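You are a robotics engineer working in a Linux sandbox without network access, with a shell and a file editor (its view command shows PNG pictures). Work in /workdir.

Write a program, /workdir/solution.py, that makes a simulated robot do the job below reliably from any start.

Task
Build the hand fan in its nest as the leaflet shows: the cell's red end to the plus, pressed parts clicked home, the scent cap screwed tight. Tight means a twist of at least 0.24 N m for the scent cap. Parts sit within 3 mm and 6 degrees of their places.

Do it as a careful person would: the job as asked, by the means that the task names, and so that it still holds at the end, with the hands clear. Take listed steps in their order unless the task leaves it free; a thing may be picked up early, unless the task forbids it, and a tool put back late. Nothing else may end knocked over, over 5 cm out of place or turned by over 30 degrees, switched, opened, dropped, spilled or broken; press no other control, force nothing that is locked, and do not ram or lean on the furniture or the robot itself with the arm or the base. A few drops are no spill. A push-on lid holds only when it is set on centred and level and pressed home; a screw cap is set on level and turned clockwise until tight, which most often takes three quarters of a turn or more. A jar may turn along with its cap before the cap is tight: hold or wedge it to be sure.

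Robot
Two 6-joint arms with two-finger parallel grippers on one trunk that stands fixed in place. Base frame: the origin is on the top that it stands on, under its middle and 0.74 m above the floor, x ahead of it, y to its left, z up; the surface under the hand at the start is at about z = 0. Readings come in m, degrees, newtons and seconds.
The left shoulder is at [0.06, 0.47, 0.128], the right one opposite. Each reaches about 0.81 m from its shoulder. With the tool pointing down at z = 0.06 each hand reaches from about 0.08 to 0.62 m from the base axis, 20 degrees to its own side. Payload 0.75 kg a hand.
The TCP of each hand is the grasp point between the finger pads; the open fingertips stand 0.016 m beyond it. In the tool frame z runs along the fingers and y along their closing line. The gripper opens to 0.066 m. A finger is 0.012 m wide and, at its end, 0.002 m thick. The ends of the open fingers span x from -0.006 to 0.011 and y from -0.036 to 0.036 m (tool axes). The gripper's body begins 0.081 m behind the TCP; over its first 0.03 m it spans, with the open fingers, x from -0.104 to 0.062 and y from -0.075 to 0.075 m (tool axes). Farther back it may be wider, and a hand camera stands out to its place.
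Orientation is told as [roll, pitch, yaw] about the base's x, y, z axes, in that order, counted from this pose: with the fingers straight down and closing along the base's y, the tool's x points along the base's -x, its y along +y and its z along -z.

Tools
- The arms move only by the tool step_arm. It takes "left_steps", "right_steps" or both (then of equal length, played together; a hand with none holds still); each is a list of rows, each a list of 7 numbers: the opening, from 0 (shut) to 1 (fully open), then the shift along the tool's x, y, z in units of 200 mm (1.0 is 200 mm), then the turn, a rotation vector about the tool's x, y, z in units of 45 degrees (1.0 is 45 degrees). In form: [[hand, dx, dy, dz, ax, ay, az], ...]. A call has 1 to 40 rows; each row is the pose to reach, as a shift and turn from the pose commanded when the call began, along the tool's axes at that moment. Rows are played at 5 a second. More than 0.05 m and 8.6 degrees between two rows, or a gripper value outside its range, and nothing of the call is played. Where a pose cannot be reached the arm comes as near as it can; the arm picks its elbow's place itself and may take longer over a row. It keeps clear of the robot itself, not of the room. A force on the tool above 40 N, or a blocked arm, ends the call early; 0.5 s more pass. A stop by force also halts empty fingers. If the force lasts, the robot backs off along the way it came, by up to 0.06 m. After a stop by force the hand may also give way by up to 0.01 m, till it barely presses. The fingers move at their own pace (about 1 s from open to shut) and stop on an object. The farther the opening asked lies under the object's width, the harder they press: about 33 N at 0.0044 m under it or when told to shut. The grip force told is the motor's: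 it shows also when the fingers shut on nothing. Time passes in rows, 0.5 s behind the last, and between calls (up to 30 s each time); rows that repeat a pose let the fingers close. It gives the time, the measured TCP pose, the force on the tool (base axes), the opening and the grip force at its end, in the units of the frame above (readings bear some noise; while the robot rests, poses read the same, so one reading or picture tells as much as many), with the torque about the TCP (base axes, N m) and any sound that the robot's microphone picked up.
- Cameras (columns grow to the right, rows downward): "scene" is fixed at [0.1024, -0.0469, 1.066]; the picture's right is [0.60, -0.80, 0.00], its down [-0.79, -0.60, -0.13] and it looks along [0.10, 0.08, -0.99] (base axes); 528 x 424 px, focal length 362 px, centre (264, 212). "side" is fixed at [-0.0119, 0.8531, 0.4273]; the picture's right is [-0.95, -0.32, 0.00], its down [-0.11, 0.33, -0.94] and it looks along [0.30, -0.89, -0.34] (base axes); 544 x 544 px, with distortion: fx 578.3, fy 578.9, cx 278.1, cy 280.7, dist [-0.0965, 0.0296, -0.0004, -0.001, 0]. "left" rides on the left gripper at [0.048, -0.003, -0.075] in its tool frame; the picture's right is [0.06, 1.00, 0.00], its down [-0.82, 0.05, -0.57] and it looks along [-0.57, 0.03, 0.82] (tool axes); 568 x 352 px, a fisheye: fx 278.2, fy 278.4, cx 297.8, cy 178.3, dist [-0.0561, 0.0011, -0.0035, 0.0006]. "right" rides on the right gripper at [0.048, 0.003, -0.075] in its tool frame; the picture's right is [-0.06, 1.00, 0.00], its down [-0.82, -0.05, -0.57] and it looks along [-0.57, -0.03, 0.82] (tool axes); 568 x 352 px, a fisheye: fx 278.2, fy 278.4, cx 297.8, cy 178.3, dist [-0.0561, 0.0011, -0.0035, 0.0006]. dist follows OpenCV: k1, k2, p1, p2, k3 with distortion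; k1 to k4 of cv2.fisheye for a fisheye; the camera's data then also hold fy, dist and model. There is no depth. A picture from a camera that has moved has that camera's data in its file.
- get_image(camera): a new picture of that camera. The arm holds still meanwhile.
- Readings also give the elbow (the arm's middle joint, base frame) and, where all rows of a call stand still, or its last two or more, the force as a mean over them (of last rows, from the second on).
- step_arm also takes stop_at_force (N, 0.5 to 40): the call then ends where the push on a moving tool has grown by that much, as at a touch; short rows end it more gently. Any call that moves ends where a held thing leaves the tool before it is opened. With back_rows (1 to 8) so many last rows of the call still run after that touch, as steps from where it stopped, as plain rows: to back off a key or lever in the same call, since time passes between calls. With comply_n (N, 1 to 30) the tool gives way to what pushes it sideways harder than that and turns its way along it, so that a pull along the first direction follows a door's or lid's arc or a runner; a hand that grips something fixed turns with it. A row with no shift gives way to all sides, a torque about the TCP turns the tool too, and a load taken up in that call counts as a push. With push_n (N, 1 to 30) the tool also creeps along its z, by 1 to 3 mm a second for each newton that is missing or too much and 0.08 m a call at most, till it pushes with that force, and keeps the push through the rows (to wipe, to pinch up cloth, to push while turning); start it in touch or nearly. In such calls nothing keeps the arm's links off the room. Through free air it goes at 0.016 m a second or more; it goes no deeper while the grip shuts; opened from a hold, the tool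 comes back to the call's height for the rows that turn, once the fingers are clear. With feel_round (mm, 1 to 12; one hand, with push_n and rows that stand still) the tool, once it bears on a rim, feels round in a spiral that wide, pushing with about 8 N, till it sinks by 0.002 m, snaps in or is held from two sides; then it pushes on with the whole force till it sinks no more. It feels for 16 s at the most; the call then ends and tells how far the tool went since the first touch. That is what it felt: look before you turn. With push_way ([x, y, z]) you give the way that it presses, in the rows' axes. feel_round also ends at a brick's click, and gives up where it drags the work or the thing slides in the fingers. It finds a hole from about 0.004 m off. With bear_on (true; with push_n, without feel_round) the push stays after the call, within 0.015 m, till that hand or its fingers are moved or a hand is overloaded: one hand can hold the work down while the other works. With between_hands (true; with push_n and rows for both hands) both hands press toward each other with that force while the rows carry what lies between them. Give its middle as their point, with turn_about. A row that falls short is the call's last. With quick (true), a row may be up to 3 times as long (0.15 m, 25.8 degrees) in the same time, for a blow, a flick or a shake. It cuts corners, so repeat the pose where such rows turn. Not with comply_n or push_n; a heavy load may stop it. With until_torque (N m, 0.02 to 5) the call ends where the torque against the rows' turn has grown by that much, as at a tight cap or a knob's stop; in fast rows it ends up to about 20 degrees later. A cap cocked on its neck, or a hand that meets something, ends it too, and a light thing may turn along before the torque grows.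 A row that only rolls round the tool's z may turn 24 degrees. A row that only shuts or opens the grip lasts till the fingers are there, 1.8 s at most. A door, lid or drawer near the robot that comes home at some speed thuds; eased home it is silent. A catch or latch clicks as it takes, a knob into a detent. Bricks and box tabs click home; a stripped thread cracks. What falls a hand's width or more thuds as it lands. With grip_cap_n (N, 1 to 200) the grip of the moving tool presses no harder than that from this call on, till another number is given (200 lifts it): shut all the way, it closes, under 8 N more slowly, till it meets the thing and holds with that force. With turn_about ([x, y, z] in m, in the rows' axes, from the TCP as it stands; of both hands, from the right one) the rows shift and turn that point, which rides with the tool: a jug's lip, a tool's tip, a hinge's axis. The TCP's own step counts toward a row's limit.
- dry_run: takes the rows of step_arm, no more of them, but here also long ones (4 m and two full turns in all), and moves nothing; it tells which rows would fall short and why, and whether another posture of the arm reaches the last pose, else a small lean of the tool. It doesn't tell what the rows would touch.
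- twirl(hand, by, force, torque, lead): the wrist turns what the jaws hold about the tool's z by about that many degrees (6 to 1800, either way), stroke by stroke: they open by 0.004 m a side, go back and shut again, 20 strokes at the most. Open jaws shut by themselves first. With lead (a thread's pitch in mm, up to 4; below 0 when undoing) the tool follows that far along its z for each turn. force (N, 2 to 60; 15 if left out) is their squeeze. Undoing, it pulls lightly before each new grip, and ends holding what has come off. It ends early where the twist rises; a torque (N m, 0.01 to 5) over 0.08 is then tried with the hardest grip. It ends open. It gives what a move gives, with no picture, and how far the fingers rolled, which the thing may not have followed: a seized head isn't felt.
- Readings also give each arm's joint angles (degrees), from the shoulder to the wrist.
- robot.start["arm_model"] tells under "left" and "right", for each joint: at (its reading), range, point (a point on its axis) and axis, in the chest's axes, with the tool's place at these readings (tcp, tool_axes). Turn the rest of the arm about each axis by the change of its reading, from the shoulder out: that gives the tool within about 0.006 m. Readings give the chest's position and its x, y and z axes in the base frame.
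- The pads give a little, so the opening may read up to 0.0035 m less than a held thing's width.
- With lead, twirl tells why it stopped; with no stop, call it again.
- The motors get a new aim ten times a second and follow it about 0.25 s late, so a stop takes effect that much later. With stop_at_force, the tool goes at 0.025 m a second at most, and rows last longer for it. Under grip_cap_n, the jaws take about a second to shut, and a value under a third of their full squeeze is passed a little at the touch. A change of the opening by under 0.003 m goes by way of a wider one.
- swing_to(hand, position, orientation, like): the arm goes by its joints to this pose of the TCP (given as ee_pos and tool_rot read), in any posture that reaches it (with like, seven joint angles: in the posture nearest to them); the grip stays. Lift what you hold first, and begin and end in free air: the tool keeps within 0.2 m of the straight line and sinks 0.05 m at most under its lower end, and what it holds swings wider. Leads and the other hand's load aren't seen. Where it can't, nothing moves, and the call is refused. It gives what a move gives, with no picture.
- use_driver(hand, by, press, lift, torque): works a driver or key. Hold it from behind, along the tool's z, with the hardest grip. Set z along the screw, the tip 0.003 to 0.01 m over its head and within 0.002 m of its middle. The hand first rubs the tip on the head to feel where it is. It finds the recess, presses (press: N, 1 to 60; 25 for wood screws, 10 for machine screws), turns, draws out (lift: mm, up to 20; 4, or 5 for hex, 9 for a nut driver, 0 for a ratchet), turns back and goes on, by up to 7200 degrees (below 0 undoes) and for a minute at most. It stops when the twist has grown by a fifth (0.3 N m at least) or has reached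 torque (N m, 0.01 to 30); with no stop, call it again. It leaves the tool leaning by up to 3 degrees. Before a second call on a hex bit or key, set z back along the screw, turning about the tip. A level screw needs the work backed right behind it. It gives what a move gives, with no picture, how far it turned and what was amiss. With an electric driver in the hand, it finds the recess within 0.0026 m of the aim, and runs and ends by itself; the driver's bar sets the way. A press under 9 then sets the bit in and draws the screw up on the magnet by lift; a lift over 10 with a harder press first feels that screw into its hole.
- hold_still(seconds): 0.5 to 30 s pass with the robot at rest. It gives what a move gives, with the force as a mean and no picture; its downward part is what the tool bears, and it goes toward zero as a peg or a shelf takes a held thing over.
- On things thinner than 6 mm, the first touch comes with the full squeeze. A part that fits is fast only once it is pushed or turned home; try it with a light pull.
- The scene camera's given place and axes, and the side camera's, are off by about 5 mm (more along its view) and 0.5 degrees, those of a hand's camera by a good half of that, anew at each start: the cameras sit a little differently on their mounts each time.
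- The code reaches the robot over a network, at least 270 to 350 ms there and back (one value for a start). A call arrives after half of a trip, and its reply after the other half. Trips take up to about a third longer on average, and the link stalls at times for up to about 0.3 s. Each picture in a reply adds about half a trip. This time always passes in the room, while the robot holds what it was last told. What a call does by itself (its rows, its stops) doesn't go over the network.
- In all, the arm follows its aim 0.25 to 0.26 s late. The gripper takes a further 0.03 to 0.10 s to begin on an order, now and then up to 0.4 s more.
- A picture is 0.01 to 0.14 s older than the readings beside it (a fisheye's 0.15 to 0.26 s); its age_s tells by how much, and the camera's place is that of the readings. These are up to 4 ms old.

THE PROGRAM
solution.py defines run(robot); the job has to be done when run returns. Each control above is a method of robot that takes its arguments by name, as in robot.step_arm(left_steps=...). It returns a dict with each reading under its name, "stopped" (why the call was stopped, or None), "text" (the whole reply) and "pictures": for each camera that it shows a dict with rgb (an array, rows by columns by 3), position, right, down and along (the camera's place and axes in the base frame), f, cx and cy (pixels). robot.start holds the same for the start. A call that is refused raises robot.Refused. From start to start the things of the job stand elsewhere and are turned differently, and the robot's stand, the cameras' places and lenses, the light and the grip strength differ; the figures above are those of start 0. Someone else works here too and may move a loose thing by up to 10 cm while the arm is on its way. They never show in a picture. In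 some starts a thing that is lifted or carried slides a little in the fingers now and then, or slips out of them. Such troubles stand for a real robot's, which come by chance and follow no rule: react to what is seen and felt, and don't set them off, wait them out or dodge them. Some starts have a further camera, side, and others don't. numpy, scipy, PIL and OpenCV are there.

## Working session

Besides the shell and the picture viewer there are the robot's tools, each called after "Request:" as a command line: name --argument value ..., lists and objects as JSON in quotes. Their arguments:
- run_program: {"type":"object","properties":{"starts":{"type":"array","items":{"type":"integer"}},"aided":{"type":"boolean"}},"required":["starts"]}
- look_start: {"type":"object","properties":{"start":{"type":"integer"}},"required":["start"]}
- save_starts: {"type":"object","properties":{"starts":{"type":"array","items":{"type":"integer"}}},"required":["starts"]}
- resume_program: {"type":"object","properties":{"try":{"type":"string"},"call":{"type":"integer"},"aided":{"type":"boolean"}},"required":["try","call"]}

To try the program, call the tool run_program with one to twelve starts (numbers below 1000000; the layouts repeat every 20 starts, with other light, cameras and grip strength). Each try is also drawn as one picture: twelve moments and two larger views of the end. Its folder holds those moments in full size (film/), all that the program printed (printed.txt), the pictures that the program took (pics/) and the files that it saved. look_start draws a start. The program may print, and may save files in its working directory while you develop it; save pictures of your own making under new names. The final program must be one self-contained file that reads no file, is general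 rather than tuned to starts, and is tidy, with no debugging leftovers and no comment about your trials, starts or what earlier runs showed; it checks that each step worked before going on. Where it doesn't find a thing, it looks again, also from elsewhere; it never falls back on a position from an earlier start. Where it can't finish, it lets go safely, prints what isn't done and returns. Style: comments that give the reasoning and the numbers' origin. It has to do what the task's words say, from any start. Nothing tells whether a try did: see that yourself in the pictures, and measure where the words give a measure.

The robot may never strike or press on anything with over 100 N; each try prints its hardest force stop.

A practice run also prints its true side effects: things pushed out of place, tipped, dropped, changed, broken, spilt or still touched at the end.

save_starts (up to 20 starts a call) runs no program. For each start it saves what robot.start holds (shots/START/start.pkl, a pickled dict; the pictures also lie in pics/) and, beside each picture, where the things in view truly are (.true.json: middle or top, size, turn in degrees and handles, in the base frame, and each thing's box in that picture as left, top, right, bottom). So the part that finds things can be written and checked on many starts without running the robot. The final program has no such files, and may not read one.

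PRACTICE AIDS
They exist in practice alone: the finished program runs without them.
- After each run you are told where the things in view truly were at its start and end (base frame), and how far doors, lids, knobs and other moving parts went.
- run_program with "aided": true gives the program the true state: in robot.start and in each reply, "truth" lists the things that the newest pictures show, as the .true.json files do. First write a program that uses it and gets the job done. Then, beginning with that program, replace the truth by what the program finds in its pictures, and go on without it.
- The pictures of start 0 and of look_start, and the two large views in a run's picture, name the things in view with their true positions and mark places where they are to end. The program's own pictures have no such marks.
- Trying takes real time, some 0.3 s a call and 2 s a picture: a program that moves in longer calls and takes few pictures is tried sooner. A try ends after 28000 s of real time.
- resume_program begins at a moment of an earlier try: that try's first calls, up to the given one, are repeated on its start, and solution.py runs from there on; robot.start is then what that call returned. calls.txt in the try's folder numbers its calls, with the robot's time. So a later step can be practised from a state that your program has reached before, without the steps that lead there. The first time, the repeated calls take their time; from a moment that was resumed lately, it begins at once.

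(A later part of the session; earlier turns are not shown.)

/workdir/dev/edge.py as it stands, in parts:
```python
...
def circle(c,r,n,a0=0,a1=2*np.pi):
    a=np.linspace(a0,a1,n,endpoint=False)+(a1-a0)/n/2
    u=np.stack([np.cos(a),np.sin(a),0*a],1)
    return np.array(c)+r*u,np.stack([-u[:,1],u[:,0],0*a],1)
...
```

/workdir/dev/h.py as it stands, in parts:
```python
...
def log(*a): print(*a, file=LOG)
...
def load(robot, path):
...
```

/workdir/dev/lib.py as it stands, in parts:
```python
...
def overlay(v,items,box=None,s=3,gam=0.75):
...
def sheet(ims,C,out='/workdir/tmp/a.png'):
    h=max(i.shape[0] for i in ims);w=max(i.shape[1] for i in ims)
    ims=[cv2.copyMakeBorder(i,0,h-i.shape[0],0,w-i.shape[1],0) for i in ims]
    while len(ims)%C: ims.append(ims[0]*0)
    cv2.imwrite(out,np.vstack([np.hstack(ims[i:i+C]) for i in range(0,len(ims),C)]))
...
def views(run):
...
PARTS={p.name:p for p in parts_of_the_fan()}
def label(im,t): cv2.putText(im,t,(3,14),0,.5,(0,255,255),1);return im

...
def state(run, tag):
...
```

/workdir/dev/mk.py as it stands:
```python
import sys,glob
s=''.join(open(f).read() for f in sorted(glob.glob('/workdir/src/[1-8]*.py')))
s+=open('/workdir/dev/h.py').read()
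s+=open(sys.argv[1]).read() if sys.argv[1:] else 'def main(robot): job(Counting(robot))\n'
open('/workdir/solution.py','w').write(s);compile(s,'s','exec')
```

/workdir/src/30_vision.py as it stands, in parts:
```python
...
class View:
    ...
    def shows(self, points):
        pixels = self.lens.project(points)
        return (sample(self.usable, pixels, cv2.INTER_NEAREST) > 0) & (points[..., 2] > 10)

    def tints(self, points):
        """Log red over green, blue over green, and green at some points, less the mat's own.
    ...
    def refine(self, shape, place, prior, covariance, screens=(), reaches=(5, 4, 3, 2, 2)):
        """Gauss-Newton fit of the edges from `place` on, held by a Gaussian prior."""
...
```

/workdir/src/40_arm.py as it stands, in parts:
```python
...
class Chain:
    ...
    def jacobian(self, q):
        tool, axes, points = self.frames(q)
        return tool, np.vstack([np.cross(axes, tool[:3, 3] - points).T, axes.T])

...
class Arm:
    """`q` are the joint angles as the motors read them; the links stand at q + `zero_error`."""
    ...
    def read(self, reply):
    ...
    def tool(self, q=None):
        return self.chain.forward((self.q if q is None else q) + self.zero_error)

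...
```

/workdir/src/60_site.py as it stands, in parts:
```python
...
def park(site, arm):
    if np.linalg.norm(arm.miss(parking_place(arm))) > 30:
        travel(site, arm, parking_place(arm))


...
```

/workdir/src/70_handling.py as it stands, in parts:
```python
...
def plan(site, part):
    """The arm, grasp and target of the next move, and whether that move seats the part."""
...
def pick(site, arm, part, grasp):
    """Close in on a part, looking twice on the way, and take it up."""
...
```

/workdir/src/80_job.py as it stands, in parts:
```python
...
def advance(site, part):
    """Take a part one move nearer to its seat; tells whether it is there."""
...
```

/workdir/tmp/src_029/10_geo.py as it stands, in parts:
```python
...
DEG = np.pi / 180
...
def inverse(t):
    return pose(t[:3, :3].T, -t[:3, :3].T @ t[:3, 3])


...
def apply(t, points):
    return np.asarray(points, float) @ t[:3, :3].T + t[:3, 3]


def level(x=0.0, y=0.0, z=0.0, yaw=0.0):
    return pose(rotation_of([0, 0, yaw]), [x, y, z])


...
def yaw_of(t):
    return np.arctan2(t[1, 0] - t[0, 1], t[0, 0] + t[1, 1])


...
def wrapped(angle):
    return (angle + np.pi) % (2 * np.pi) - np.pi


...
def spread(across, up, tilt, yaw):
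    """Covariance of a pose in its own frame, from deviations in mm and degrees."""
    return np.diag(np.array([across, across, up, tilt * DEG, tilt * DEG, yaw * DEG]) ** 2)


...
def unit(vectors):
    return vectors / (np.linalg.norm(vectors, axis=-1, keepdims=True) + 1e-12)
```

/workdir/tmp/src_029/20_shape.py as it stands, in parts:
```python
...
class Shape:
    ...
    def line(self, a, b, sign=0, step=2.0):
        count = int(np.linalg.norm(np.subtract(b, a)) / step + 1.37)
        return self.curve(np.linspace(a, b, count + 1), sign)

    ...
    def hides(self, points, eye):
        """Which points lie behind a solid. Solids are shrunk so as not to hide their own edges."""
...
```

Request:
resume_program --try "034_start50" --call 158

```text
start 50: the program ran to its end; ended at 567 s after 285 calls; force stops 0; side effects: none; picture: runs/035_start50/film.png
truly, at the start (base frame, m): front shell middle [0.171, 0.016, 0.017], turned -13.0 degrees; power key middle [0.16, 0.33, 0.006], turned 157.0 degrees; speed board middle [0.243, 0.241, 0.014], turned -33.0 degrees; scent pad middle [0.562, -0.242, 0.005], turned -135.0 degrees; motor middle [0.348, 0.208, 0.014], turned 173.0 degrees; five-blade impeller middle [0.497, 0.367, 0.008], turned 66.0 degrees; short cell middle [0.328, -0.139, 0.009], turned -30.0 degrees; handle cover middle [0.415, -0.05, 0.01], turned -95.0 degrees; speed wheel middle [0.177, -0.275, 0.006], turned 179.0 degrees; back grille middle [0.427, -0.167, 0.015], turned -67.0 degrees; scent cap middle [0.426, -0.262, 0.007], turned -134.0 degrees; short cell rest middle [0.32, -0.075, 0.004], turned 0.0 degrees; three-blade propeller middle [0.384, -0.369, 0.01], turned -70.0 degrees; speed knob middle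 [0.28, -0.4, 0.007], turned -90.0 degrees; hand fan leaflet middle [0.589, 0.04, 0.133], turned -90.0 degrees; battery lid middle [0.275, -0.485, 0.009], turned -88.0 degrees
truly, at the end (base frame, m): front shell middle [0.347, 0.04, 0.027], turned -90.0 degrees; power key middle [0.16, 0.33, 0.006], turned 157.0 degrees; speed board middle [0.243, 0.241, 0.014], turned -33.0 degrees; motor middle [0.348, 0.208, 0.014], turned 173.0 degrees; five-blade impeller middle [0.497, 0.367, 0.008], turned 66.0 degrees; short cell middle [0.328, -0.139, 0.009], turned -30.0 degrees; handle cover middle [0.415, -0.05, 0.01], turned -95.0 degrees; speed wheel middle [0.177, -0.275, 0.006], turned 179.0 degrees; back grille middle [0.427, -0.167, 0.015], turned -67.0 degrees; scent cap middle [0.426, -0.262, 0.007], turned -134.0 degrees; speed knob middle [0.28, -0.4, 0.007], turned -90.0 degrees; battery lid middle [0.275, -0.485, 0.009], turned -88.0 degrees; three-blade propeller middle [0.384, -0.369, 0.01], turned -70.0 degrees; long cell middle [0.255, -0.595, 0.013], turned -90.0 degrees; long cell rest middle [0.275, -0.595, 0.004], turned -90.0 degrees; long cell middle [0.295, -0.595, 0.013], turned -90.0 degrees
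```

```bash
cd /workdir && cat runs/035*/notes.txt | tail -5; cat > tmp/v9.py <<'EOF'
exec(open('/workdir/dev/lib.py').read())
import matplotlib
EOF
python3 -c "import matplotlib" ; cat > tmp/v9.py <<'EOF'
exec(open('/workdir/dev/lib.py').read())
site=state('034_start50','done0'); arm=site.arms[1]
R=pickle.load(open(glob.glob('runs/035*/rec.pkl')[0],'rb'))
ims=[]
for n in range(4):
    r=[x for x in R if x['n']==n]; A={k:np.degrees(np.array([x[k] for x in r])) for k in ('q0','c0','goal','c','q','sag')}
    print(n,A['q'].mean(0),A['sag'].mean(0)[:3])
    for j in range(3):
        im=np.full((300,400,3),255,np.uint8); x=(A['c']-A['q0']-A['sag'])[:,j]; y=(A['q']-A['q0'])[:,j]; o=np.sign((A['goal']-A['q0'])[:,3-j if j else 1]*(A['goal']-A['q0'])[:,j])
        for t in np.arange(-2,2.1,.5): cv2.line(im,(int(200+t*100),0),(int(200+t*100),300),(220,220,220) if t else (0,0,0)); cv2.line(im,(0,int(150-t*100)),(400,int(150-t*100)),(220,220,220) if t else (0,0,0))
        for a,b,s in zip(x,y,o): cv2.circle(im,(int(200+a*100),int(150-b*100)),2,(0,0,255) if s>0 else (255,0,0),-1)
        ims.append(im)
sheet(ims,3)
EOF
python3 tmp/v9.py
```

```text
cpu 2.688270449
0 [63.24 44.8  45.84  0.52 78.45  2.79] [ 0.   -1.46 -0.5 ]
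1 [59.54 24.96 80.9   1.07 73.17 -0.95] [ 0.   -1.11 -0.5 ]
2 [ 47.26   5.   109.35   1.12  64.64 -13.29] [ 0.   -0.79 -0.5 ]
3 [ 38.31 -21.   137.65   1.05  62.25 -22.13] [ 0.   -0.38 -0.5 ]Traceback (most recent call last):
  File "<string>", line 1, in <module>
    import matplotlib
ModuleNotFoundError: No module named 'matplotlib'
```

View /workdir/tmp/a.png

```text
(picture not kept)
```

```bash
cd /workdir && cat > tmp/v10.py <<'EOF'
exec(open('/workdir/dev/lib.py').read())
site=state('034_start50','done0'); arm=site.arms[1]
R=pickle.load(open(glob.glob('runs/035*/rec.pkl')[0],'rb'))
for n in range(4):
    r=[x for x in R if x['n']==n]; A={k:np.array([x[k] for x in r]) for k in ('q0','c0','goal','c','q','sag')}
    Js=np.array([arm.chain.jacobian(q)[1] for q in A['q']]); Ji=np.linalg.inv(Js)[:,:,:3]
    dc=np.einsum('nij,nj->ni',Js[:,:3],A['c']-A['c0'])
    def res(x,lag):
        c=A['c']-lag*x[6]*np.einsum('nij,nj->ni',Ji,unit(dc)); u=(c-A['q0']-A['sag'])[:,:3]-x[:3]*DEG
        pred=np.sign(u)*np.maximum(np.abs(u)-x[3:6]*DEG,0); e=np.zeros((len(r),6)); e[:,:3]=(A['q']-A['q0'])[:,:3]-pred
        e[:,4]=0
        Jw=Js[:,:3,:3]; return np.einsum('nij,nj->ni',Jw,e[:,:3])
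    for lag in (0,1):
        s=least_squares(lambda x:res(x,lag).ravel(),[0,0,0,.2,.5,.3,0]); e=res(s.x,lag)
        print(n,lag,s.x,'rms',np.sqrt((e**2).mean(0)),'autocorr',np.array([np.corrcoef(e[1:,k],e[:-1,k])[0,1] for k in range(3)]))
    m=np.einsum('nij,nj->ni',Js[:,:3],A['q']-A['goal']); print('   miss rms',np.sqrt((m**2).mean(0)),np.abs(m).max(0))
EOF
python3 tmp/v10.py
```

```text
0 0 [-0.04  0.1  -0.12  0.3   0.76  0.32  0.  ] rms [1.02 1.61 1.65] autocorr [0.38 0.36 0.18]
0 1 [-0.04  0.1  -0.13  0.29  0.74  0.3   0.21] rms [1.03 1.61 1.61] autocorr [0.41 0.39 0.21]
   miss rms [1.02 1.07 1.92] [3.97 2.49 8.46]
1 0 [ 0.    0.03 -0.04  0.26  0.67  0.32  0.  ] rms [0.75 0.92 0.83] autocorr [ 0.11  0.32 -0.05]
1 1 [ 0.    0.04 -0.07  0.25  0.64  0.29  0.33] rms [0.77 0.9  0.79] autocorr [ 0.17  0.4  -0.01]
   miss rms [0.8  0.79 1.24] [1.75 1.91 2.96]
2 0 [ 0.19 -0.05 -0.05  0.29  0.54  0.38  0.  ] rms [0.72 0.8  0.67] autocorr [0.35 0.55 0.18]
2 1 [ 0.2  -0.05 -0.05  0.28  0.53  0.37  0.08] rms [0.72 0.8  0.66] autocorr [0.35 0.55 0.17]
   miss rms [0.8  1.07 1.03] [1.92 2.78 3.04]
3 0 [ 0.16  0.03 -0.08  0.28  0.29  0.42  0.  ] rms [0.51 0.81 0.55] autocorr [0.04 0.39 0.12]
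3 1 [ 0.17  0.04 -0.08  0.26  0.27  0.4   0.2 ] rms [0.52 0.8  0.53] autocorr [0.09 0.41 0.15]
   miss rms [0.83 0.89 0.81] [2.08 2.07 2.21]
```

```bash
cd /workdir && grep "checkpoint done6" runs/034_start41/notes.txt; cat > dev/exp_pole.py <<'EOF'
def main(robot):
    site,_=load(robot,'/workdir/runs/034_start41/state_done6.pkl'); part=site.parts[7]
    _l=Arm.learn
    def learn(self,miss,way,travel):
        _l(self,miss,way,travel); log(self.side[0],self.tool()[:3,3].round(),'miss',np.degrees(miss)[:3],'tr',np.degrees(travel)[:3],'sag',np.degrees(self.learnt[:3,0]),self.force,[l for l in self.reply['text'].splitlines() if 'short' in l or 'clear' in l])
    Arm.learn=learn
    advance(site,part)
    arm,grasp,target,final=plan(site,part); park(site,site.arms[1])
    pick(site,arm,part,grasp)
EOF
python3 dev/mk.py dev/exp_pole.py
```

```text
== checkpoint done6 call 450
```

Request:
resume_program --try "034_start41" --call 450

```text
start 41: the program ran to its end; ended at 698 s after 39 calls; force stops 0; side effects: hf dial is still touched; picture: runs/036_start41/film.png
truly, at the start (base frame, m): front shell middle [0.172, 0.059, 0.017], turned 35.0 degrees; power key middle [0.331, 0.295, 0.006], turned 113.0 degrees; speed board middle [0.556, 0.313, 0.014], turned 162.0 degrees; scent pad middle [0.387, -0.026, 0.005], turned 76.0 degrees; motor middle [0.177, 0.337, 0.014], turned -144.0 degrees; five-blade impeller middle [0.361, 0.217, 0.008], turned -165.0 degrees; short cell middle [0.38, 0.146, 0.009], turned 80.0 degrees; handle cover middle [0.399, -0.168, 0.01], turned 155.0 degrees; speed wheel middle [0.286, -0.292, 0.006], turned 178.0 degrees; back grille middle [0.511, -0.237, 0.015], turned 172.0 degrees; scent cap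 middle [0.231, -0.169, 0.007], turned 1.0 degrees; short cell rest middle [0.32, -0.075, 0.004], turned 0.0 degrees; hand fan leaflet middle [0.56, 0.047, 0.133], turned -92.0 degrees; three-blade propeller middle [0.384, -0.369, 0.01], turned -70.0 degrees; speed knob middle [0.28, -0.4, 0.007], turned -90.0 degrees
truly, at the end (base frame, m): front shell middle [0.347, 0.04, 0.027], turned -90.0 degrees; power key middle [0.343, 0.04, 0.028], turned 131.0 degrees; speed board middle [0.343, 0.04, 0.049], turned -90.0 degrees; scent pad middle [0.387, -0.026, 0.005], turned 76.0 degrees; motor middle [0.399, 0.04, 0.03], turned -84.0 degrees; five-blade impeller middle [0.399, 0.041, 0.042], turned -166.0 degrees; short cell middle [0.293, 0.04, 0.037], turned -90.0 degrees; handle cover middle [0.31, 0.04, 0.046], turned -90.0 degrees; speed wheel middle [0.14, -0.005, 0.021], turned -141.0 degrees; back grille middle [0.511, -0.237, 0.015], turned 172.0 degrees; scent cap middle [0.231, -0.169, 0.007], turned 1.0 degrees; battery lid middle [0.275, -0.485, 0.009], turned -88.0 degrees; short cell rest middle [0.32, -0.075, 0.004], turned 0.0 degrees; speed knob middle [0.28, -0.4, 0.007], turned -90.0 degrees; long cell middle [0.255, -0.595, 0.013], turned -90.0 degrees; three-blade propeller middle [0.384, -0.369, 0.01], turned -70.0 degrees
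```

```bash
cd /workdir && grep -v "^r " runs/036*/notes.txt | cut -c1-170 | tail -32
```

```text
  plan 1.9022073310594863 0.0016141320413679161
## speed wheel right False lean 0 [140.   0.   0.]
l [250. 442. 199.] miss [ 0.39  0.15 -0.2 ] tr [50.39 62.73 50.68] sag [ 0.21  0.16 -0.17] [ 3.7 -1.5  2.9] []
  v0 r speed wheel sup 0.91 n 82 [-0.29  1.11  0.06 -0.02 -0.03  0.06]
  v1 r speed wheel sup 0.85 n 82 [ 0.12 -0.05  0.18 -0.    0.22 -0.19]
  miss [-0.83 -0.92 -0.82] width 17.4 21.6
  v2 r speed wheel held sup 0.90 n 40 [-0.32 -0.41 -0.27 -0.17  0.07 -0.  ]
  down 0.3784785875864074
  plan 0.0016156965348487176 0.0016141320413679161
l [137.  -2.  56.] miss [-0.35 -0.02 -0.34] tr [72.11 61.15 43.65] sag [-0.09  0.14 -0.46] [-0.1  4.8  1.9] []
  v3 l speed wheel sup 0.98 n 82 [ 0.27 -0.67  0.62 -0.06  0.14  0.14]
l [142.  -7.  33.] miss [-0.01 -0.37  0.74] tr [0.46 2.19 0.98] sag [-0.1  -0.04 -0.11] [ 0.  -1.8  2.7] []
l [142.  -6.  32.] miss [ 0.   -0.11  0.1 ] tr [0.01 0.25 0.63] sag [-0.1  -0.08 -0.07] [  1.8 -11.4  -2.1] []
l [142.  -3.  33.] miss [ 0.06  0.17 -0.2 ] tr [0.05 0.28 0.3 ] sag [-0.1  -0.03 -0.13] [ 1.3 -7.2 -2.1] []
  v4 l speed wheel sup 0.94 n 82 [ 0.12 -0.03  0.31 -0.01 -0.08 -0.  ]
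l [142.  -4.  22.] miss [0.08 0.09 0.02] tr [0.01 1.04 0.44] sag [-0.1  -0.01 -0.12] [ 0.9 -2.4  3.3] []
l [142.  -4.  21.] miss [0.04 0.04 0.01] tr [0.05 0.05 0.01] sag [-0.1  -0.01 -0.12] [-0.5 -1.9  4.2] []
  miss [ 0.03 -0.89  0.88] width 16.9 21.4
l [142.  -4.  35.] miss [ 0.02 -0.24  0.4 ] tr [0.02 0.99 1.38] sag [-0.1  -0.07 -0.03] [-0.3  1.4 -4. ] []
  v5 l speed wheel held sup 0.77 n 39 [-0.58 -1.06  0.17  0.91 -0.15 -0.  ]
cpu 4.105322663
```

```bash
cd /workdir && grep -h "held sup 0.[0-4]" runs/034*/notes.txt runs/029*/notes.txt| cut -c1-150; cat > tmp/v11.py <<'EOF'
exec(open('/workdir/dev/lib.py').read())
import re
ims=[]
for run,sel in (('034_start71',None),('034_start54',None),('034_start50',[69,71]),('029_start60',None)):
    V=views(run); t=open(glob.glob(f'runs/{run}/notes.txt')[0]).read()
    for i in sel or [int(x) for x in re.findall(r'v(\d+) \w [\w -]+ held sup 0\.[0-4]',t)]:
        v=V[i]; p=PARTS[v.name[:-5]]; ims.append(label(overlay(v,[(p.shape,v.place)],s=400),f'{run} {i}'))
sheet(ims,4)
EOF
python3 tmp/v11.py
```

```text
  v88 l speed board held sup 0.49 n 166 [-0.39 -0.06  0.32 -0.12 -0.    0.11]  board [344 154  64] y-90 t0
  v89 l speed board held sup 0.40 n 166 [-0.84 -0.41  1.31 -0.69 -0.61 -0.33]  board [344  40  62] y-90 t1
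  v44 l power key held sup 0.31 n 39 [ 0.8  -0.72  0.1   0.46  0.52 -0.  ] er key [299 216  20] y131 t1
  v55 r speed board held sup 0.44 n 158 [-0.11 -0.07  0.14 -0.72 -0.54  0.41]  board [262  20  31] y162 t0
  v90 r scent pad held sup 0.41 n 34 [ 0.41  2.1   0.95 -0.51  0.07  0.  ] nt pad [359 -72  22] y-142 t0
  v25 r front shell held sup 0.32 n 483 [ 0.86 -0.26 -1.95 -1.15 -0.03 -0.23]  shell [ 252 -158   43] y-91 t6
```

View /workdir/tmp/a.png

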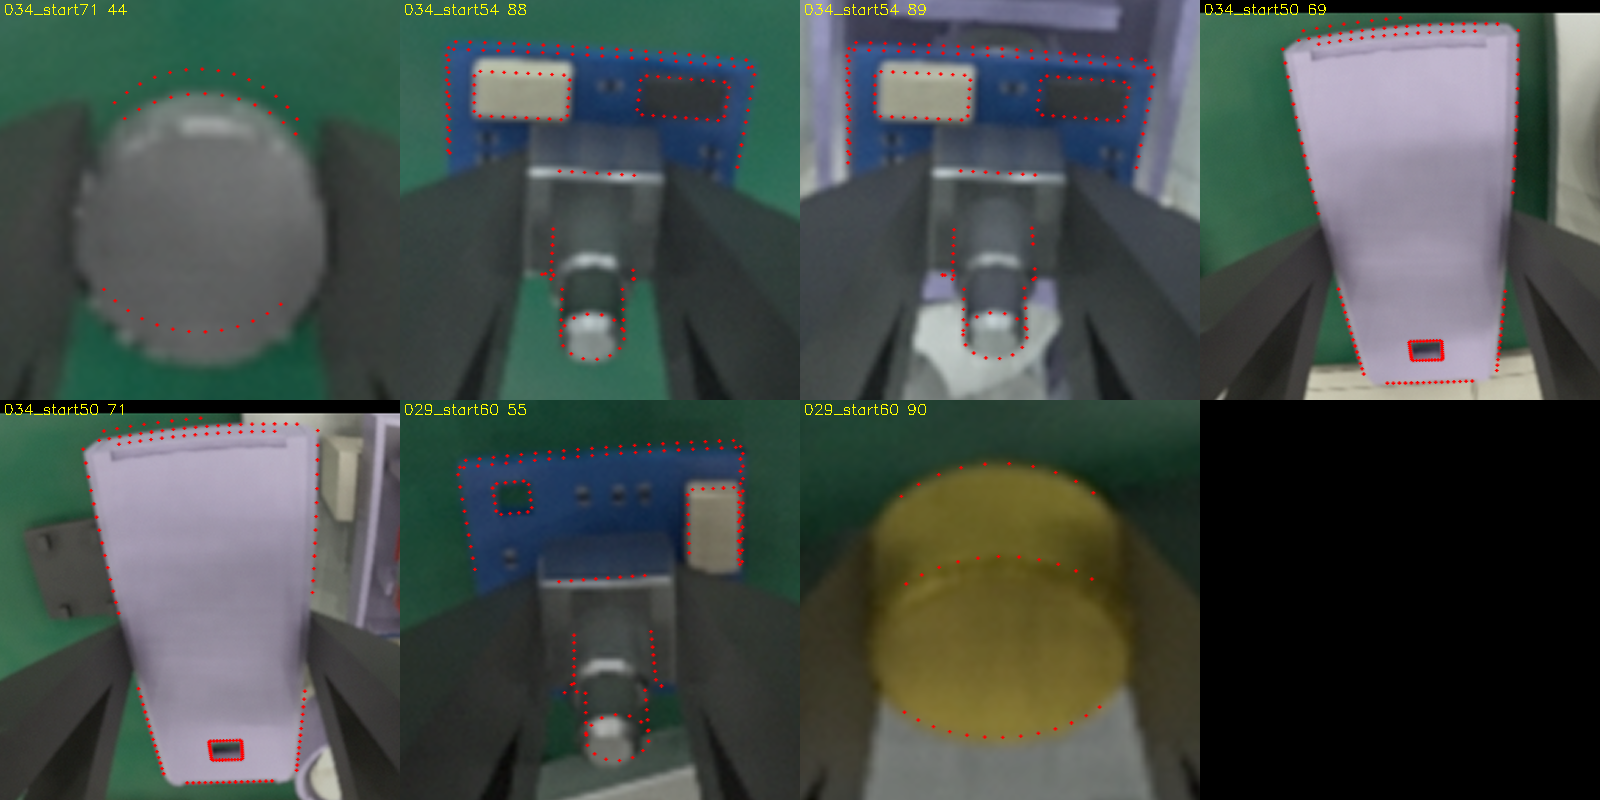

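```bash
cd /workdir && grep -h -B3 "held sup 0.31" runs/034_start71/notes.txt | cut -c1-150; grep -h -B3 "v90 r scent pad" runs/029_start60/notes.txt | cut -c1-150; cat > tmp/v12.py <<'EOF'
exec(open('/workdir/dev/lib.py').read())
# mark evidence in close-ups
for run in sorted(glob.glob('runs/034*'))+sorted(glob.glob('runs/029*')):
    out=[]
    for v in views(run.split('/')[1]):
        if v.name in PARTS and PARTS[v.name].mark is not None:
            part=PARTS[v.name]; spot,w=part.mark; patch = spot + 1.5 * np.array([(0, 0, 0), (1, 0, 0), (-1, 0, 0), (0, 1, 0), (0, -1, 0)])
            base=v.camera@v.place; base=base@level(yaw=min(part.grip_yaws,key=lambda y:abs(wrapped(yaw_of(base)+y-yaw_of(v.expected)))))
            e=[];s=[]
            for yaw in part.grip_yaws:
                pl=inverse(v.camera)@base@level(yaw=yaw); seen=v.shows(apply(pl,patch))&~part.shape.hides(patch,inverse(pl)[:3,3])
                e.append(np.mean(v.tints(apply(pl,patch))[seen]@w) if seen.any() else np.nan)
                s.append(v.refine(part.shape,pl,pl,spread(1,1,.5,1)).support)
            out.append('%s %s %s'%(v.name[-5:],np.round(e,1),(np.array(s)*100).astype(int)))
    print(run[5:],' | '.join(out))
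EOF
python3 tmp/v12.py | sed 's/  */ /g'
```

```text
  v42 l power key sup 0.88 n 80 [ 1.51 -0.46 -0.32 -0.07 -0.35  0.06] er key [299 216   6] y131 t0
  v43 l power key sup 0.86 n 80 [ 0.14 -0.26 -0.04 -0.27 -0.27 -0.09] er key [299 216   6] y131 t0
  miss [ 2.4  -0.68  2.69] width 14.1 19.7
  v44 l power key held sup 0.31 n 39 [ 0.8  -0.72  0.1   0.46  0.52 -0.  ] er key [299 216  20] y131 t1
  v88 r scent pad sup 0.95 n 77 [ 4.06  0.26  0.41  0.08 -0.04  0.02] nt pad [358 -74   5] y-142 t0
  v89 r scent pad sup 0.99 n 77 [ 0.09 -0.34  0.53  0.13 -0.24  0.02] nt pad [358 -74   5] y-142 t0
  miss [0.36 1.43 1.64] width 15.2 20.1
  v90 r scent pad held sup 0.41 n 34 [ 0.41  2.1   0.95 -0.51  0.07  0.  ] nt pad [359 -72  22] y-142 t0
034_start41 board [ 0.6 -0. -0. -0.4] [68 24 47 26] | board [ 0.5 -0. -0. -0.5] [63 23 41 25] | board [ 0.5 -0.7 -0.4 -0.5] [68 28 48 22] | board [ 0.5 -0.7 -0.3 -0.5] [68 27 43 24] | cell [ 1.8 -0.1] [81 69] | cell [ 1.8 -0. ] [81 70] | cover [ 1.4 -0.7] [96 69] | cover [ 1.3 -0.7] [97 69] | cover [ 0.8 -0.6] [97 67] | cover [ 0.6 -0.6] [97 66]
034_start50 board [ 0.6 -0.7 -0.3 -0.4] [71 29 49 25] | board [ 0.6 -0.7 -0.3 -0.4] [73 28 51 24] | cell [ 1.6 -0. ] [79 68] | cell [ 1.6 -0.1] [84 75] | cover [ 1.2 -0.7] [91 67] | cover [ 0.8 -0.7] [96 65] | cover [ 1.4 -0.6] [78 59] | cover [ 1.4 -0.7] [88 68] | cover [ 1.6 -0.4] [97 67] | cover [ 1.4 -0.4] [97 67]
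034_start52 board [ 0.7 -0.6 -0.1 -0.4] [75 29 53 29] | board [ 0.7 -0.5 -0.2 -0.4] [75 27 53 28] | board [ 0.6 -0.6 -0.4 -0.5] [73 24 53 25] | board [ 0.6 -0.5 -0.3 -0.5] [74 24 50 29] | cell [ 1.8 -0.1] [88 76] | cell [ 1.7 -0.2] [92 81] | cell [ 1.6 -0.1] [92 80] | cell [1.7 0. ] [93 84] | cell [ 1.7 -0.1] [87 76] | cell [ 1.6 -0.2] [90 80] | cover [ 1.1 -0.5] [94 68] | cover [ 1.1 -0.4] [93 68]
034_start54 board [ 0.7 -0.5 0. -0.3] [74 31 53 30] | board [ 0.7 -0.5 0.1 -0.2] [74 30 54 28] | board [ 0.7 -0.5 0. -0.2] [75 31 56 29] | board [ 0.7 -0.4 0.1 -0.2] [76 29 57 27] | cell [ 1.8 -0. ] [86 79] | cell [ 1.7 -0. ] [98 87] | cover [ 1.4 -0.6] [100 68] | cover [ 1.4 -0.6] [100 68] | cover [ 1.6 -0.5] [95 66] | cover [ 1.4 -0.5] [97 67]
034_start55 board [ 0.7 -0.5 -0.1 -0.3] [73 29 52 30] | board [ 0.7 -0.6 -0.1 -0.3] [77 34 56 31] | board [ 0.6 -0.4 -0.2 -0.5] [73 34 50 35] | board [ 0.6 -0.6 -0.3 -0.5] [74 27 50 30] | cell [1.8 0. ] [89 80] | cell [1.9 0.1] [92 81] | cover [ 1.5 -0.5] [97 70] | cover [ 1.5 -0.5] [100 68]
034_start71 board [ 0.6 -0.5 -0.3 -0.3] [73 30 51 34] | board [ 0.6 -0.6 -0.3 -0.3] [74 30 54 31] | cell [ 1.8 -0. ] [86 76] | cell [1.8 0. ] [86 76] | cover [ 1.5 -0.7] [89 73] | cover [ 1.5 -0.7] [98 67]
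029_start41 board [ 0.5 -0. -0. -0.4] [66 23 45 22] | board [ 0.6 -0.1 -0.1 -0.4] [65 22 44 23] | board [ 0.5 -0.1 -0. -0.4] [70 24 46 24] | board [ 0.5 -0.7 -0.3 -0.5] [69 22 44 19] | board [ 0.5 -0.7 -0.3 -0.5] [67 26 49 23] | cell [ 1.8 -0.1] [84 71] | cell [ 1.9 -0. ] [80 69] | cover [ 1.4 -0.7] [96 69] | cover [ 1.3 -0.7] [97 70] | cover [ 0.8 -0.6] [97 68] | cover [ 0.5 -0.5] [97 66]
029_start60 board [ 0.6 -0.5 -0.4 -0.5] [68 29 49 33] | board [ 0.5 -0.5 -0.4 -0.5] [68 26 48 31] | cell [ 1.7 -0.1] [80 70] | cell [ 1.6 -0.2] [80 71] | cover [ 1.2 -0.7] [97 66] | cover [ 0.8 -0.7] [97 66]
029_start71 
029_start73 board [ 0.5 -0.4 -0.2 -0.6] [69 22 49 21] | board [ 0.4 -0.4 -0.2 -0.6] [70 21 49 27] | cell [ 1.7 -0.1] [89 78] | cell [ 1.7 -0.2] [82 72] | cover [ 1.4 -0.6] [90 72] | cover [ 1.2 -0.6] [96 65] | cover [ 1.6 -0.6] [100 68] | cover [ 1.5 -0.7] [100 69] | cover [ 1.6 -0.4] [97 69] | cover [ 1.4 -0.4] [97 67]
```

```bash
cd /workdir && ls -la src dev tmp | head -120 && wc -l src/*.py && cat dev/mk.py dev/h.py
```

```text
dev:
total 92
drwxr-xr-x 2 agent agent 4096 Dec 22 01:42 .
drwxr-xr-x 9 agent agent 4096 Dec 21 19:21 ..
-rw-r--r-- 1 agent agent  914 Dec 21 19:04 arm0.py
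-rw-r--r-- 1 agent agent 7786 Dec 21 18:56 edge.py
-rw-r--r-- 1 agent agent 2455 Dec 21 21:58 exp.py
-rw-r--r-- 1 agent agent 2553 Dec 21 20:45 exp_board.py
-rw-r--r-- 1 agent agent 4345 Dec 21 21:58 exp_cap.py
-rw-r--r-- 1 agent agent  657 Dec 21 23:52 exp_cap2.py
-rw-r--r-- 1 agent agent  664 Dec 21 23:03 exp_hand.py
-rw-r--r-- 1 agent agent  557 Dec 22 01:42 exp_pole.py
-rw-r--r-- 1 agent agent 1186 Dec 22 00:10 exp_settle.py
-rw-r--r-- 1 agent agent  750 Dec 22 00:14 exp_settle2.py
-rw-r--r-- 1 agent agent 1769 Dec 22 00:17 exp_settle3.py
-rw-r--r-- 1 agent agent  838 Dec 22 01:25 exp_small.py
-rw-r--r-- 1 agent agent 1746 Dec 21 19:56 exp_steps.py
-rw-r--r-- 1 agent agent 3722 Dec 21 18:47 geo.py
-rw-r--r-- 1 agent agent 5232 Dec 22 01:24 h.py
-rw-r--r-- 1 agent agent 6752 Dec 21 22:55 lib.py
-rw-r--r-- 1 agent agent  286 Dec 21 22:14 mk.py

src:
total 124
drwxr-xr-x 2 agent agent  4096 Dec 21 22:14 .
drwxr-xr-x 9 agent agent  4096 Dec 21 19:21 ..
-rw-r--r-- 1 agent agent  2329 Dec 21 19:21 10_geo.py
-rw-r--r-- 1 agent agent  7073 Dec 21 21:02 20_shape.py
-rw-r--r-- 1 agent agent  5885 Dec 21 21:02 25_parts.py
-rw-r--r-- 1 agent agent  3728 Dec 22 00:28 27_catalogue.py
-rw-r--r-- 1 agent agent  8808 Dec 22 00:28 30_vision.py
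-rw-r--r-- 1 agent agent 13692 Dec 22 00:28 40_arm.py
-rw-r--r-- 1 agent agent  4321 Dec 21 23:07 50_hand.py
-rw-r--r-- 1 agent agent  9262 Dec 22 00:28 60_site.py
-rw-r--r-- 1 agent agent 10599 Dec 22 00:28 65_survey.py
-rw-r--r-- 1 agent agent 16766 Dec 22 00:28 70_handling.py
-rw-r--r-- 1 agent agent  6737 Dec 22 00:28 75_cap.py
-rw-r--r-- 1 agent agent  2310 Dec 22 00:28 80_job.py

tmp:
total 86272
drwxr-xr-x 3 agent agent     4096 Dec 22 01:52 .
drwxr-xr-x 9 agent agent     4096 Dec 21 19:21 ..
-rw-r--r-- 1 agent agent  1024047 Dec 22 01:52 a.png
-rw-r--r-- 1 agent agent  1557945 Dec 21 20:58 b.png
-rw-r--r-- 1 agent agent     3478 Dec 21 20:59 ba2.py
-rw-r--r-- 1 agent agent  2939248 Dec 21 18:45 c.png
-rw-r--r-- 1 agent agent      691 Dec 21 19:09 crop.py
-rw-r--r-- 1 agent agent     1363 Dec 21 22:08 det.py
-rw-r--r-- 1 agent agent     1678 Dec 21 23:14 f0.txt
-rw-r--r-- 1 agent agent     1681 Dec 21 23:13 f1.txt
-rw-r--r-- 1 agent agent      531 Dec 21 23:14 f11.py
-rw-r--r-- 1 agent agent     3043 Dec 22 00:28 fake.py
-rw-r--r-- 1 agent agent     2533 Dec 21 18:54 fing.py
-rw-r--r-- 1 agent agent     1269 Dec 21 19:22 fit_shell.py
-rw-r--r-- 1 agent agent     1795 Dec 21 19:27 fit_shell2.py
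-rw-r--r-- 1 agent agent      517 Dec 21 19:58 j.py
-rw-r--r-- 1 agent agent      746 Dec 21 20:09 j2.py
-rw-r--r-- 1 agent agent      597 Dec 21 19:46 k.py
-rw-r--r-- 1 agent agent     1377 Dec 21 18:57 kin.py
-rw-r--r-- 1 agent agent     1260 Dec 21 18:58 kin2.py
-rw-r--r-- 1 agent agent      735 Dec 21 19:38 lay.py
-rw-r--r-- 1 agent agent      759 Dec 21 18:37 m.py
-rw-r--r-- 1 agent agent      725 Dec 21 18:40 mont.py
-rw-r--r-- 1 agent agent     3253 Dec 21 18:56 nest.py
-rw-r--r-- 1 agent agent     3460 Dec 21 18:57 nest9.pkl
-rw-r--r-- 1 agent agent     1673 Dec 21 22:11 o1
-rw-r--r-- 1 agent agent     1235 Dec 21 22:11 o2
-rw-r--r-- 1 agent agent     2264 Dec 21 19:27 p1.py
-rw-r--r-- 1 agent agent     1414 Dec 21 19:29 p2.py
-rw-r--r-- 1 agent agent      782 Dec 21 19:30 p3.py
-rw-r--r-- 1 agent agent      920 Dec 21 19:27 parts0.py
-rw-r--r-- 1 agent agent      980 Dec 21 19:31 rep.py
-rw-r--r-- 1 agent agent  3295519 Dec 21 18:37 sc0.png
-rw-r--r-- 1 agent agent  3272181 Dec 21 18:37 sc10.png
-rw-r--r-- 1 agent agent     3322 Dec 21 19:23 shellposes.pkl
-rw-r--r-- 1 agent agent 76040668 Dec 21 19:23 shellviews.pkl
drwxr-xr-x 2 agent agent     4096 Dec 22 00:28 src_029
-rw-r--r-- 1 agent agent     1071 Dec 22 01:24 sum.py
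-rw-r--r-- 1 agent agent      563 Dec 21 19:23 sw.py
-rw-r--r-- 1 agent agent     1371 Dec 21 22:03 t.py
-rw-r--r-- 1 agent agent     2084 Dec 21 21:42 two.py
-rw-r--r-- 1 agent agent     1263 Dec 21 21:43 two2.py
-rw-r--r-- 1 agent agent     1619 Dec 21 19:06 v.py
-rw-r--r-- 1 agent agent      395 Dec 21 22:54 v1.py
-rw-r--r-- 1 agent agent     1113 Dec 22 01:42 v10.py
-rw-r--r-- 1 agent agent      446 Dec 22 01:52 v11.py
-rw-r--r-- 1 agent agent     1025 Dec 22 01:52 v12.py
-rw-r--r-- 1 agent agent      988 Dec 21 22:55 v2.py
-rw-r--r-- 1 agent agent     1100 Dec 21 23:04 v3.py
-rw-r--r-- 1 agent agent      813 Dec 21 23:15 v4.py
-rw-r--r-- 1 agent agent      425 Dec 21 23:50 v5.py
-rw-r--r-- 1 agent agent      636 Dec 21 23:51 v6.py
-rw-r--r-- 1 agent agent      655 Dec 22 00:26 v7.py
-rw-r--r-- 1 agent agent      665 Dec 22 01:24 v8.py
-rw-r--r-- 1 agent agent      917 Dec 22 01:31 v9.py
   91 src/10_geo.py
  140 src/20_shape.py
  116 src/25_parts.py
   67 src/27_catalogue.py
  162 src/30_vision.py
  277 src/40_arm.py
   96 src/50_hand.py
  201 src/60_site.py
  213 src/65_survey.py
  366 src/70_handling.py
  152 src/75_cap.py
   66 src/80_job.py
 1947 total
import sys,glob
s=''.join(open(f).read() for f in sorted(glob.glob('/workdir/src/[1-8]*.py')))
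s+=open('/workdir/dev/h.py').read()
s+=open(sys.argv[1]).read() if sys.argv[1:] else 'def main(robot): job(Counting(robot))\n'
open('/workdir/solution.py','w').write(s);compile(s,'s','exec')


import pickle, os, time, traceback
VIEWS = []; TRUTH = {}; SITE = []
LOG = open('notes.txt', 'w', buffering=1)
def log(*a): print(*a, file=LOG)
class Counting:
    def __init__(s, robot, n=0):
        s._r, s.n, s.start, s.Refused, s.last = robot, n, robot.start, robot.Refused, []
    def __getattr__(s, k):
        f = getattr(s._r, k)
        def g(**kw):
            s.n += 1
            r = f(**kw)
            if k == 'get_image' and 'truth' in r:
                s.last = r['truth']['things'] if isinstance(r['truth'], dict) else r['truth']
                for t in s.last: TRUTH[t["name"]] = t
            extra = [l for l in r.get("text", "").splitlines() if ": " in l and l.split(":")[0].replace("left_","").replace("right_","") not in KNOWN]
            if (extra or r.get("stopped")) and k != "get_image": log("   [%d]" % s.n, k, r.get("stopped"), extra)
            return r
        return g
KNOWN = {"left joints allow a turn about the tool's z of","right joints allow a turn about the tool's z of","time","ee_pos","tool_rot","force","torque","width","grasp_force","joint angles","elbow","chest position","chest axes","mean force"}
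def brief(t): return "%s %s y%d t%d" % (t["name"][-6:], np.round(np.array(t["centre"]) * 1000).astype(int), t["yaw"], t["tilt"])
def truth(arm):
    if not TRUTH: return ""
    arm.robot.get_image(camera=arm.side)
    todo = [p.name for p in SITE[0].parts if not p.fitted][:1] or ["scent cap", "back grille"]
    return [brief(t) for t in arm.robot.last if t["name"] in todo]
def note(name, arm, view, shape, fit, expected):
    VIEWS.append(dict(name=name, side=arm.side, rgb=view.rgb, lens=view.lens.__dict__, usable=np.packbits(view.usable), camera=view.camera, place=fit and fit.place, q=arm.q.copy(), mount=arm.mount, width=arm.width, expected=expected, call=arm.robot.n, truth=arm.robot.last, tool=arm.tool(), load=arm.load and (arm.load[0].name, arm.load[1]), fitted=[p.fitted for p in SITE[0].parts]))
    if fit is None: return
    d = to_twist(inverse(expected) @ view.camera @ fit.place) * [1,1,1,57.3,57.3,57.3]
    todo = [p.name for p in SITE[0].parts if not p.fitted][:1]
    log("  v%d %s %s sup %.2f n %d" % (len(VIEWS)-1, arm.side[0], name, fit.support, fit.count), d, *[brief(t) for t in arm.robot.last if t["name"] in todo and name not in ("nest", "work")])
def checkpoint(site, part, **more):
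    tag = part if isinstance(part, str) else "done%d" % site.parts.index(part)
    st = dict(arms=[{k: v for k, v in a.__dict__.items() if k not in ("robot", "reply", "chain", "load")} for a in site.arms], loads=[a.load and (site.parts.index(a.load[0]), a.load[1]) for a in site.arms],
              parts=[(p.place, p.fitted, p.seat) for p in site.parts], nest=site.nest, start={k: v for k, v in site.arms[0].robot.start.items() if k != "pictures"},
              fixtures=[(type(s).__name__, s.__dict__, p) for s, p in site.fixtures], n=site.arms[0].robot.n, more=more, surveys=site.surveys,
              sightings=[(a.side, q, f.__dict__) for a, q, f in site.sightings])
    pickle.dump(st, open("state_%s.pkl" % tag, "wb")); log("== checkpoint", tag, "call", st["n"])
def load(robot, path):
    st = pickle.load(open(path, "rb")); r = Counting(robot, st["n"]); r.start = st["start"]
    site = Site(r)
    for a, d, l in zip(site.arms, st["arms"], st["loads"]): a.__dict__.update(d); a.load = l and (site.parts[l[0]], l[1])
    for p, (place, fitted, seat) in zip(site.parts, st["parts"]): p.place, p.fitted = place, fitted
    site.nest, site.surveys, site.fixtures = st["nest"], st["surveys"], []
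    for kind, d, p in st["fixtures"]:
        s = object.__new__(globals()[kind]); s.__dict__.update(d); site.fixtures.append((s, p))
    site.sightings = [(site.arms[side == "right"], q, Fit(**f)) for side, q, f in st["sightings"]]
    return site, st["more"]
_init = Site.__init__
def _site_init(self, robot): _init(self, robot); SITE[:] = [self]
Site.__init__ = _site_init
job = run
def run(robot):
    np.set_printoptions(suppress=True, linewidth=190, precision=2, legacy="1.25"); t0 = time.process_time()
    try: main(robot)
    except Exception: log(traceback.format_exc()); print("CRASH", traceback.format_exc()[-300:])
    finally: pickle.dump(VIEWS, open("views.pkl", "wb")); log("cpu", time.process_time() - t0)
TRACE = []
_slide = Arm.slide
def _traced(self, goal, force=None):
    try: _slide(self, goal, force)
    finally: TRACE.append((self.robot.n, force, -self.miss(goal), self.force.copy(), np.degrees(self.learnt[:3]).ravel()))
Arm.slide = _traced
def trace(n=8):
    for t in TRACE[-n:]: log("      ~", *t)
SEEN = {}
def watch(site):
    if not TRUTH: return
    r = site.arms[0].robot; r.get_image(camera="scene")
    for t in r.last:
        c = np.array(t["centre"]) * 1000; o = SEEN.get(t["name"]); part = [p for p in site.parts if p.name == t["name"]]
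        mine = part and getattr(part[0], "origin", None) is not getattr(part[0], "_seen", None)
        if part: part[0]._seen = part[0].origin
        if o is not None and not mine and "long" not in t["name"] and (np.abs(c - o[0]).max() > 1.5 + 1.5 * bool(part) or abs(t["tilt"] - o[1]) > 2): log("!m", t["name"], o[0], "->", c, "tilt", t["tilt"])
        SEEN[t["name"]] = c, t["tilt"]
```

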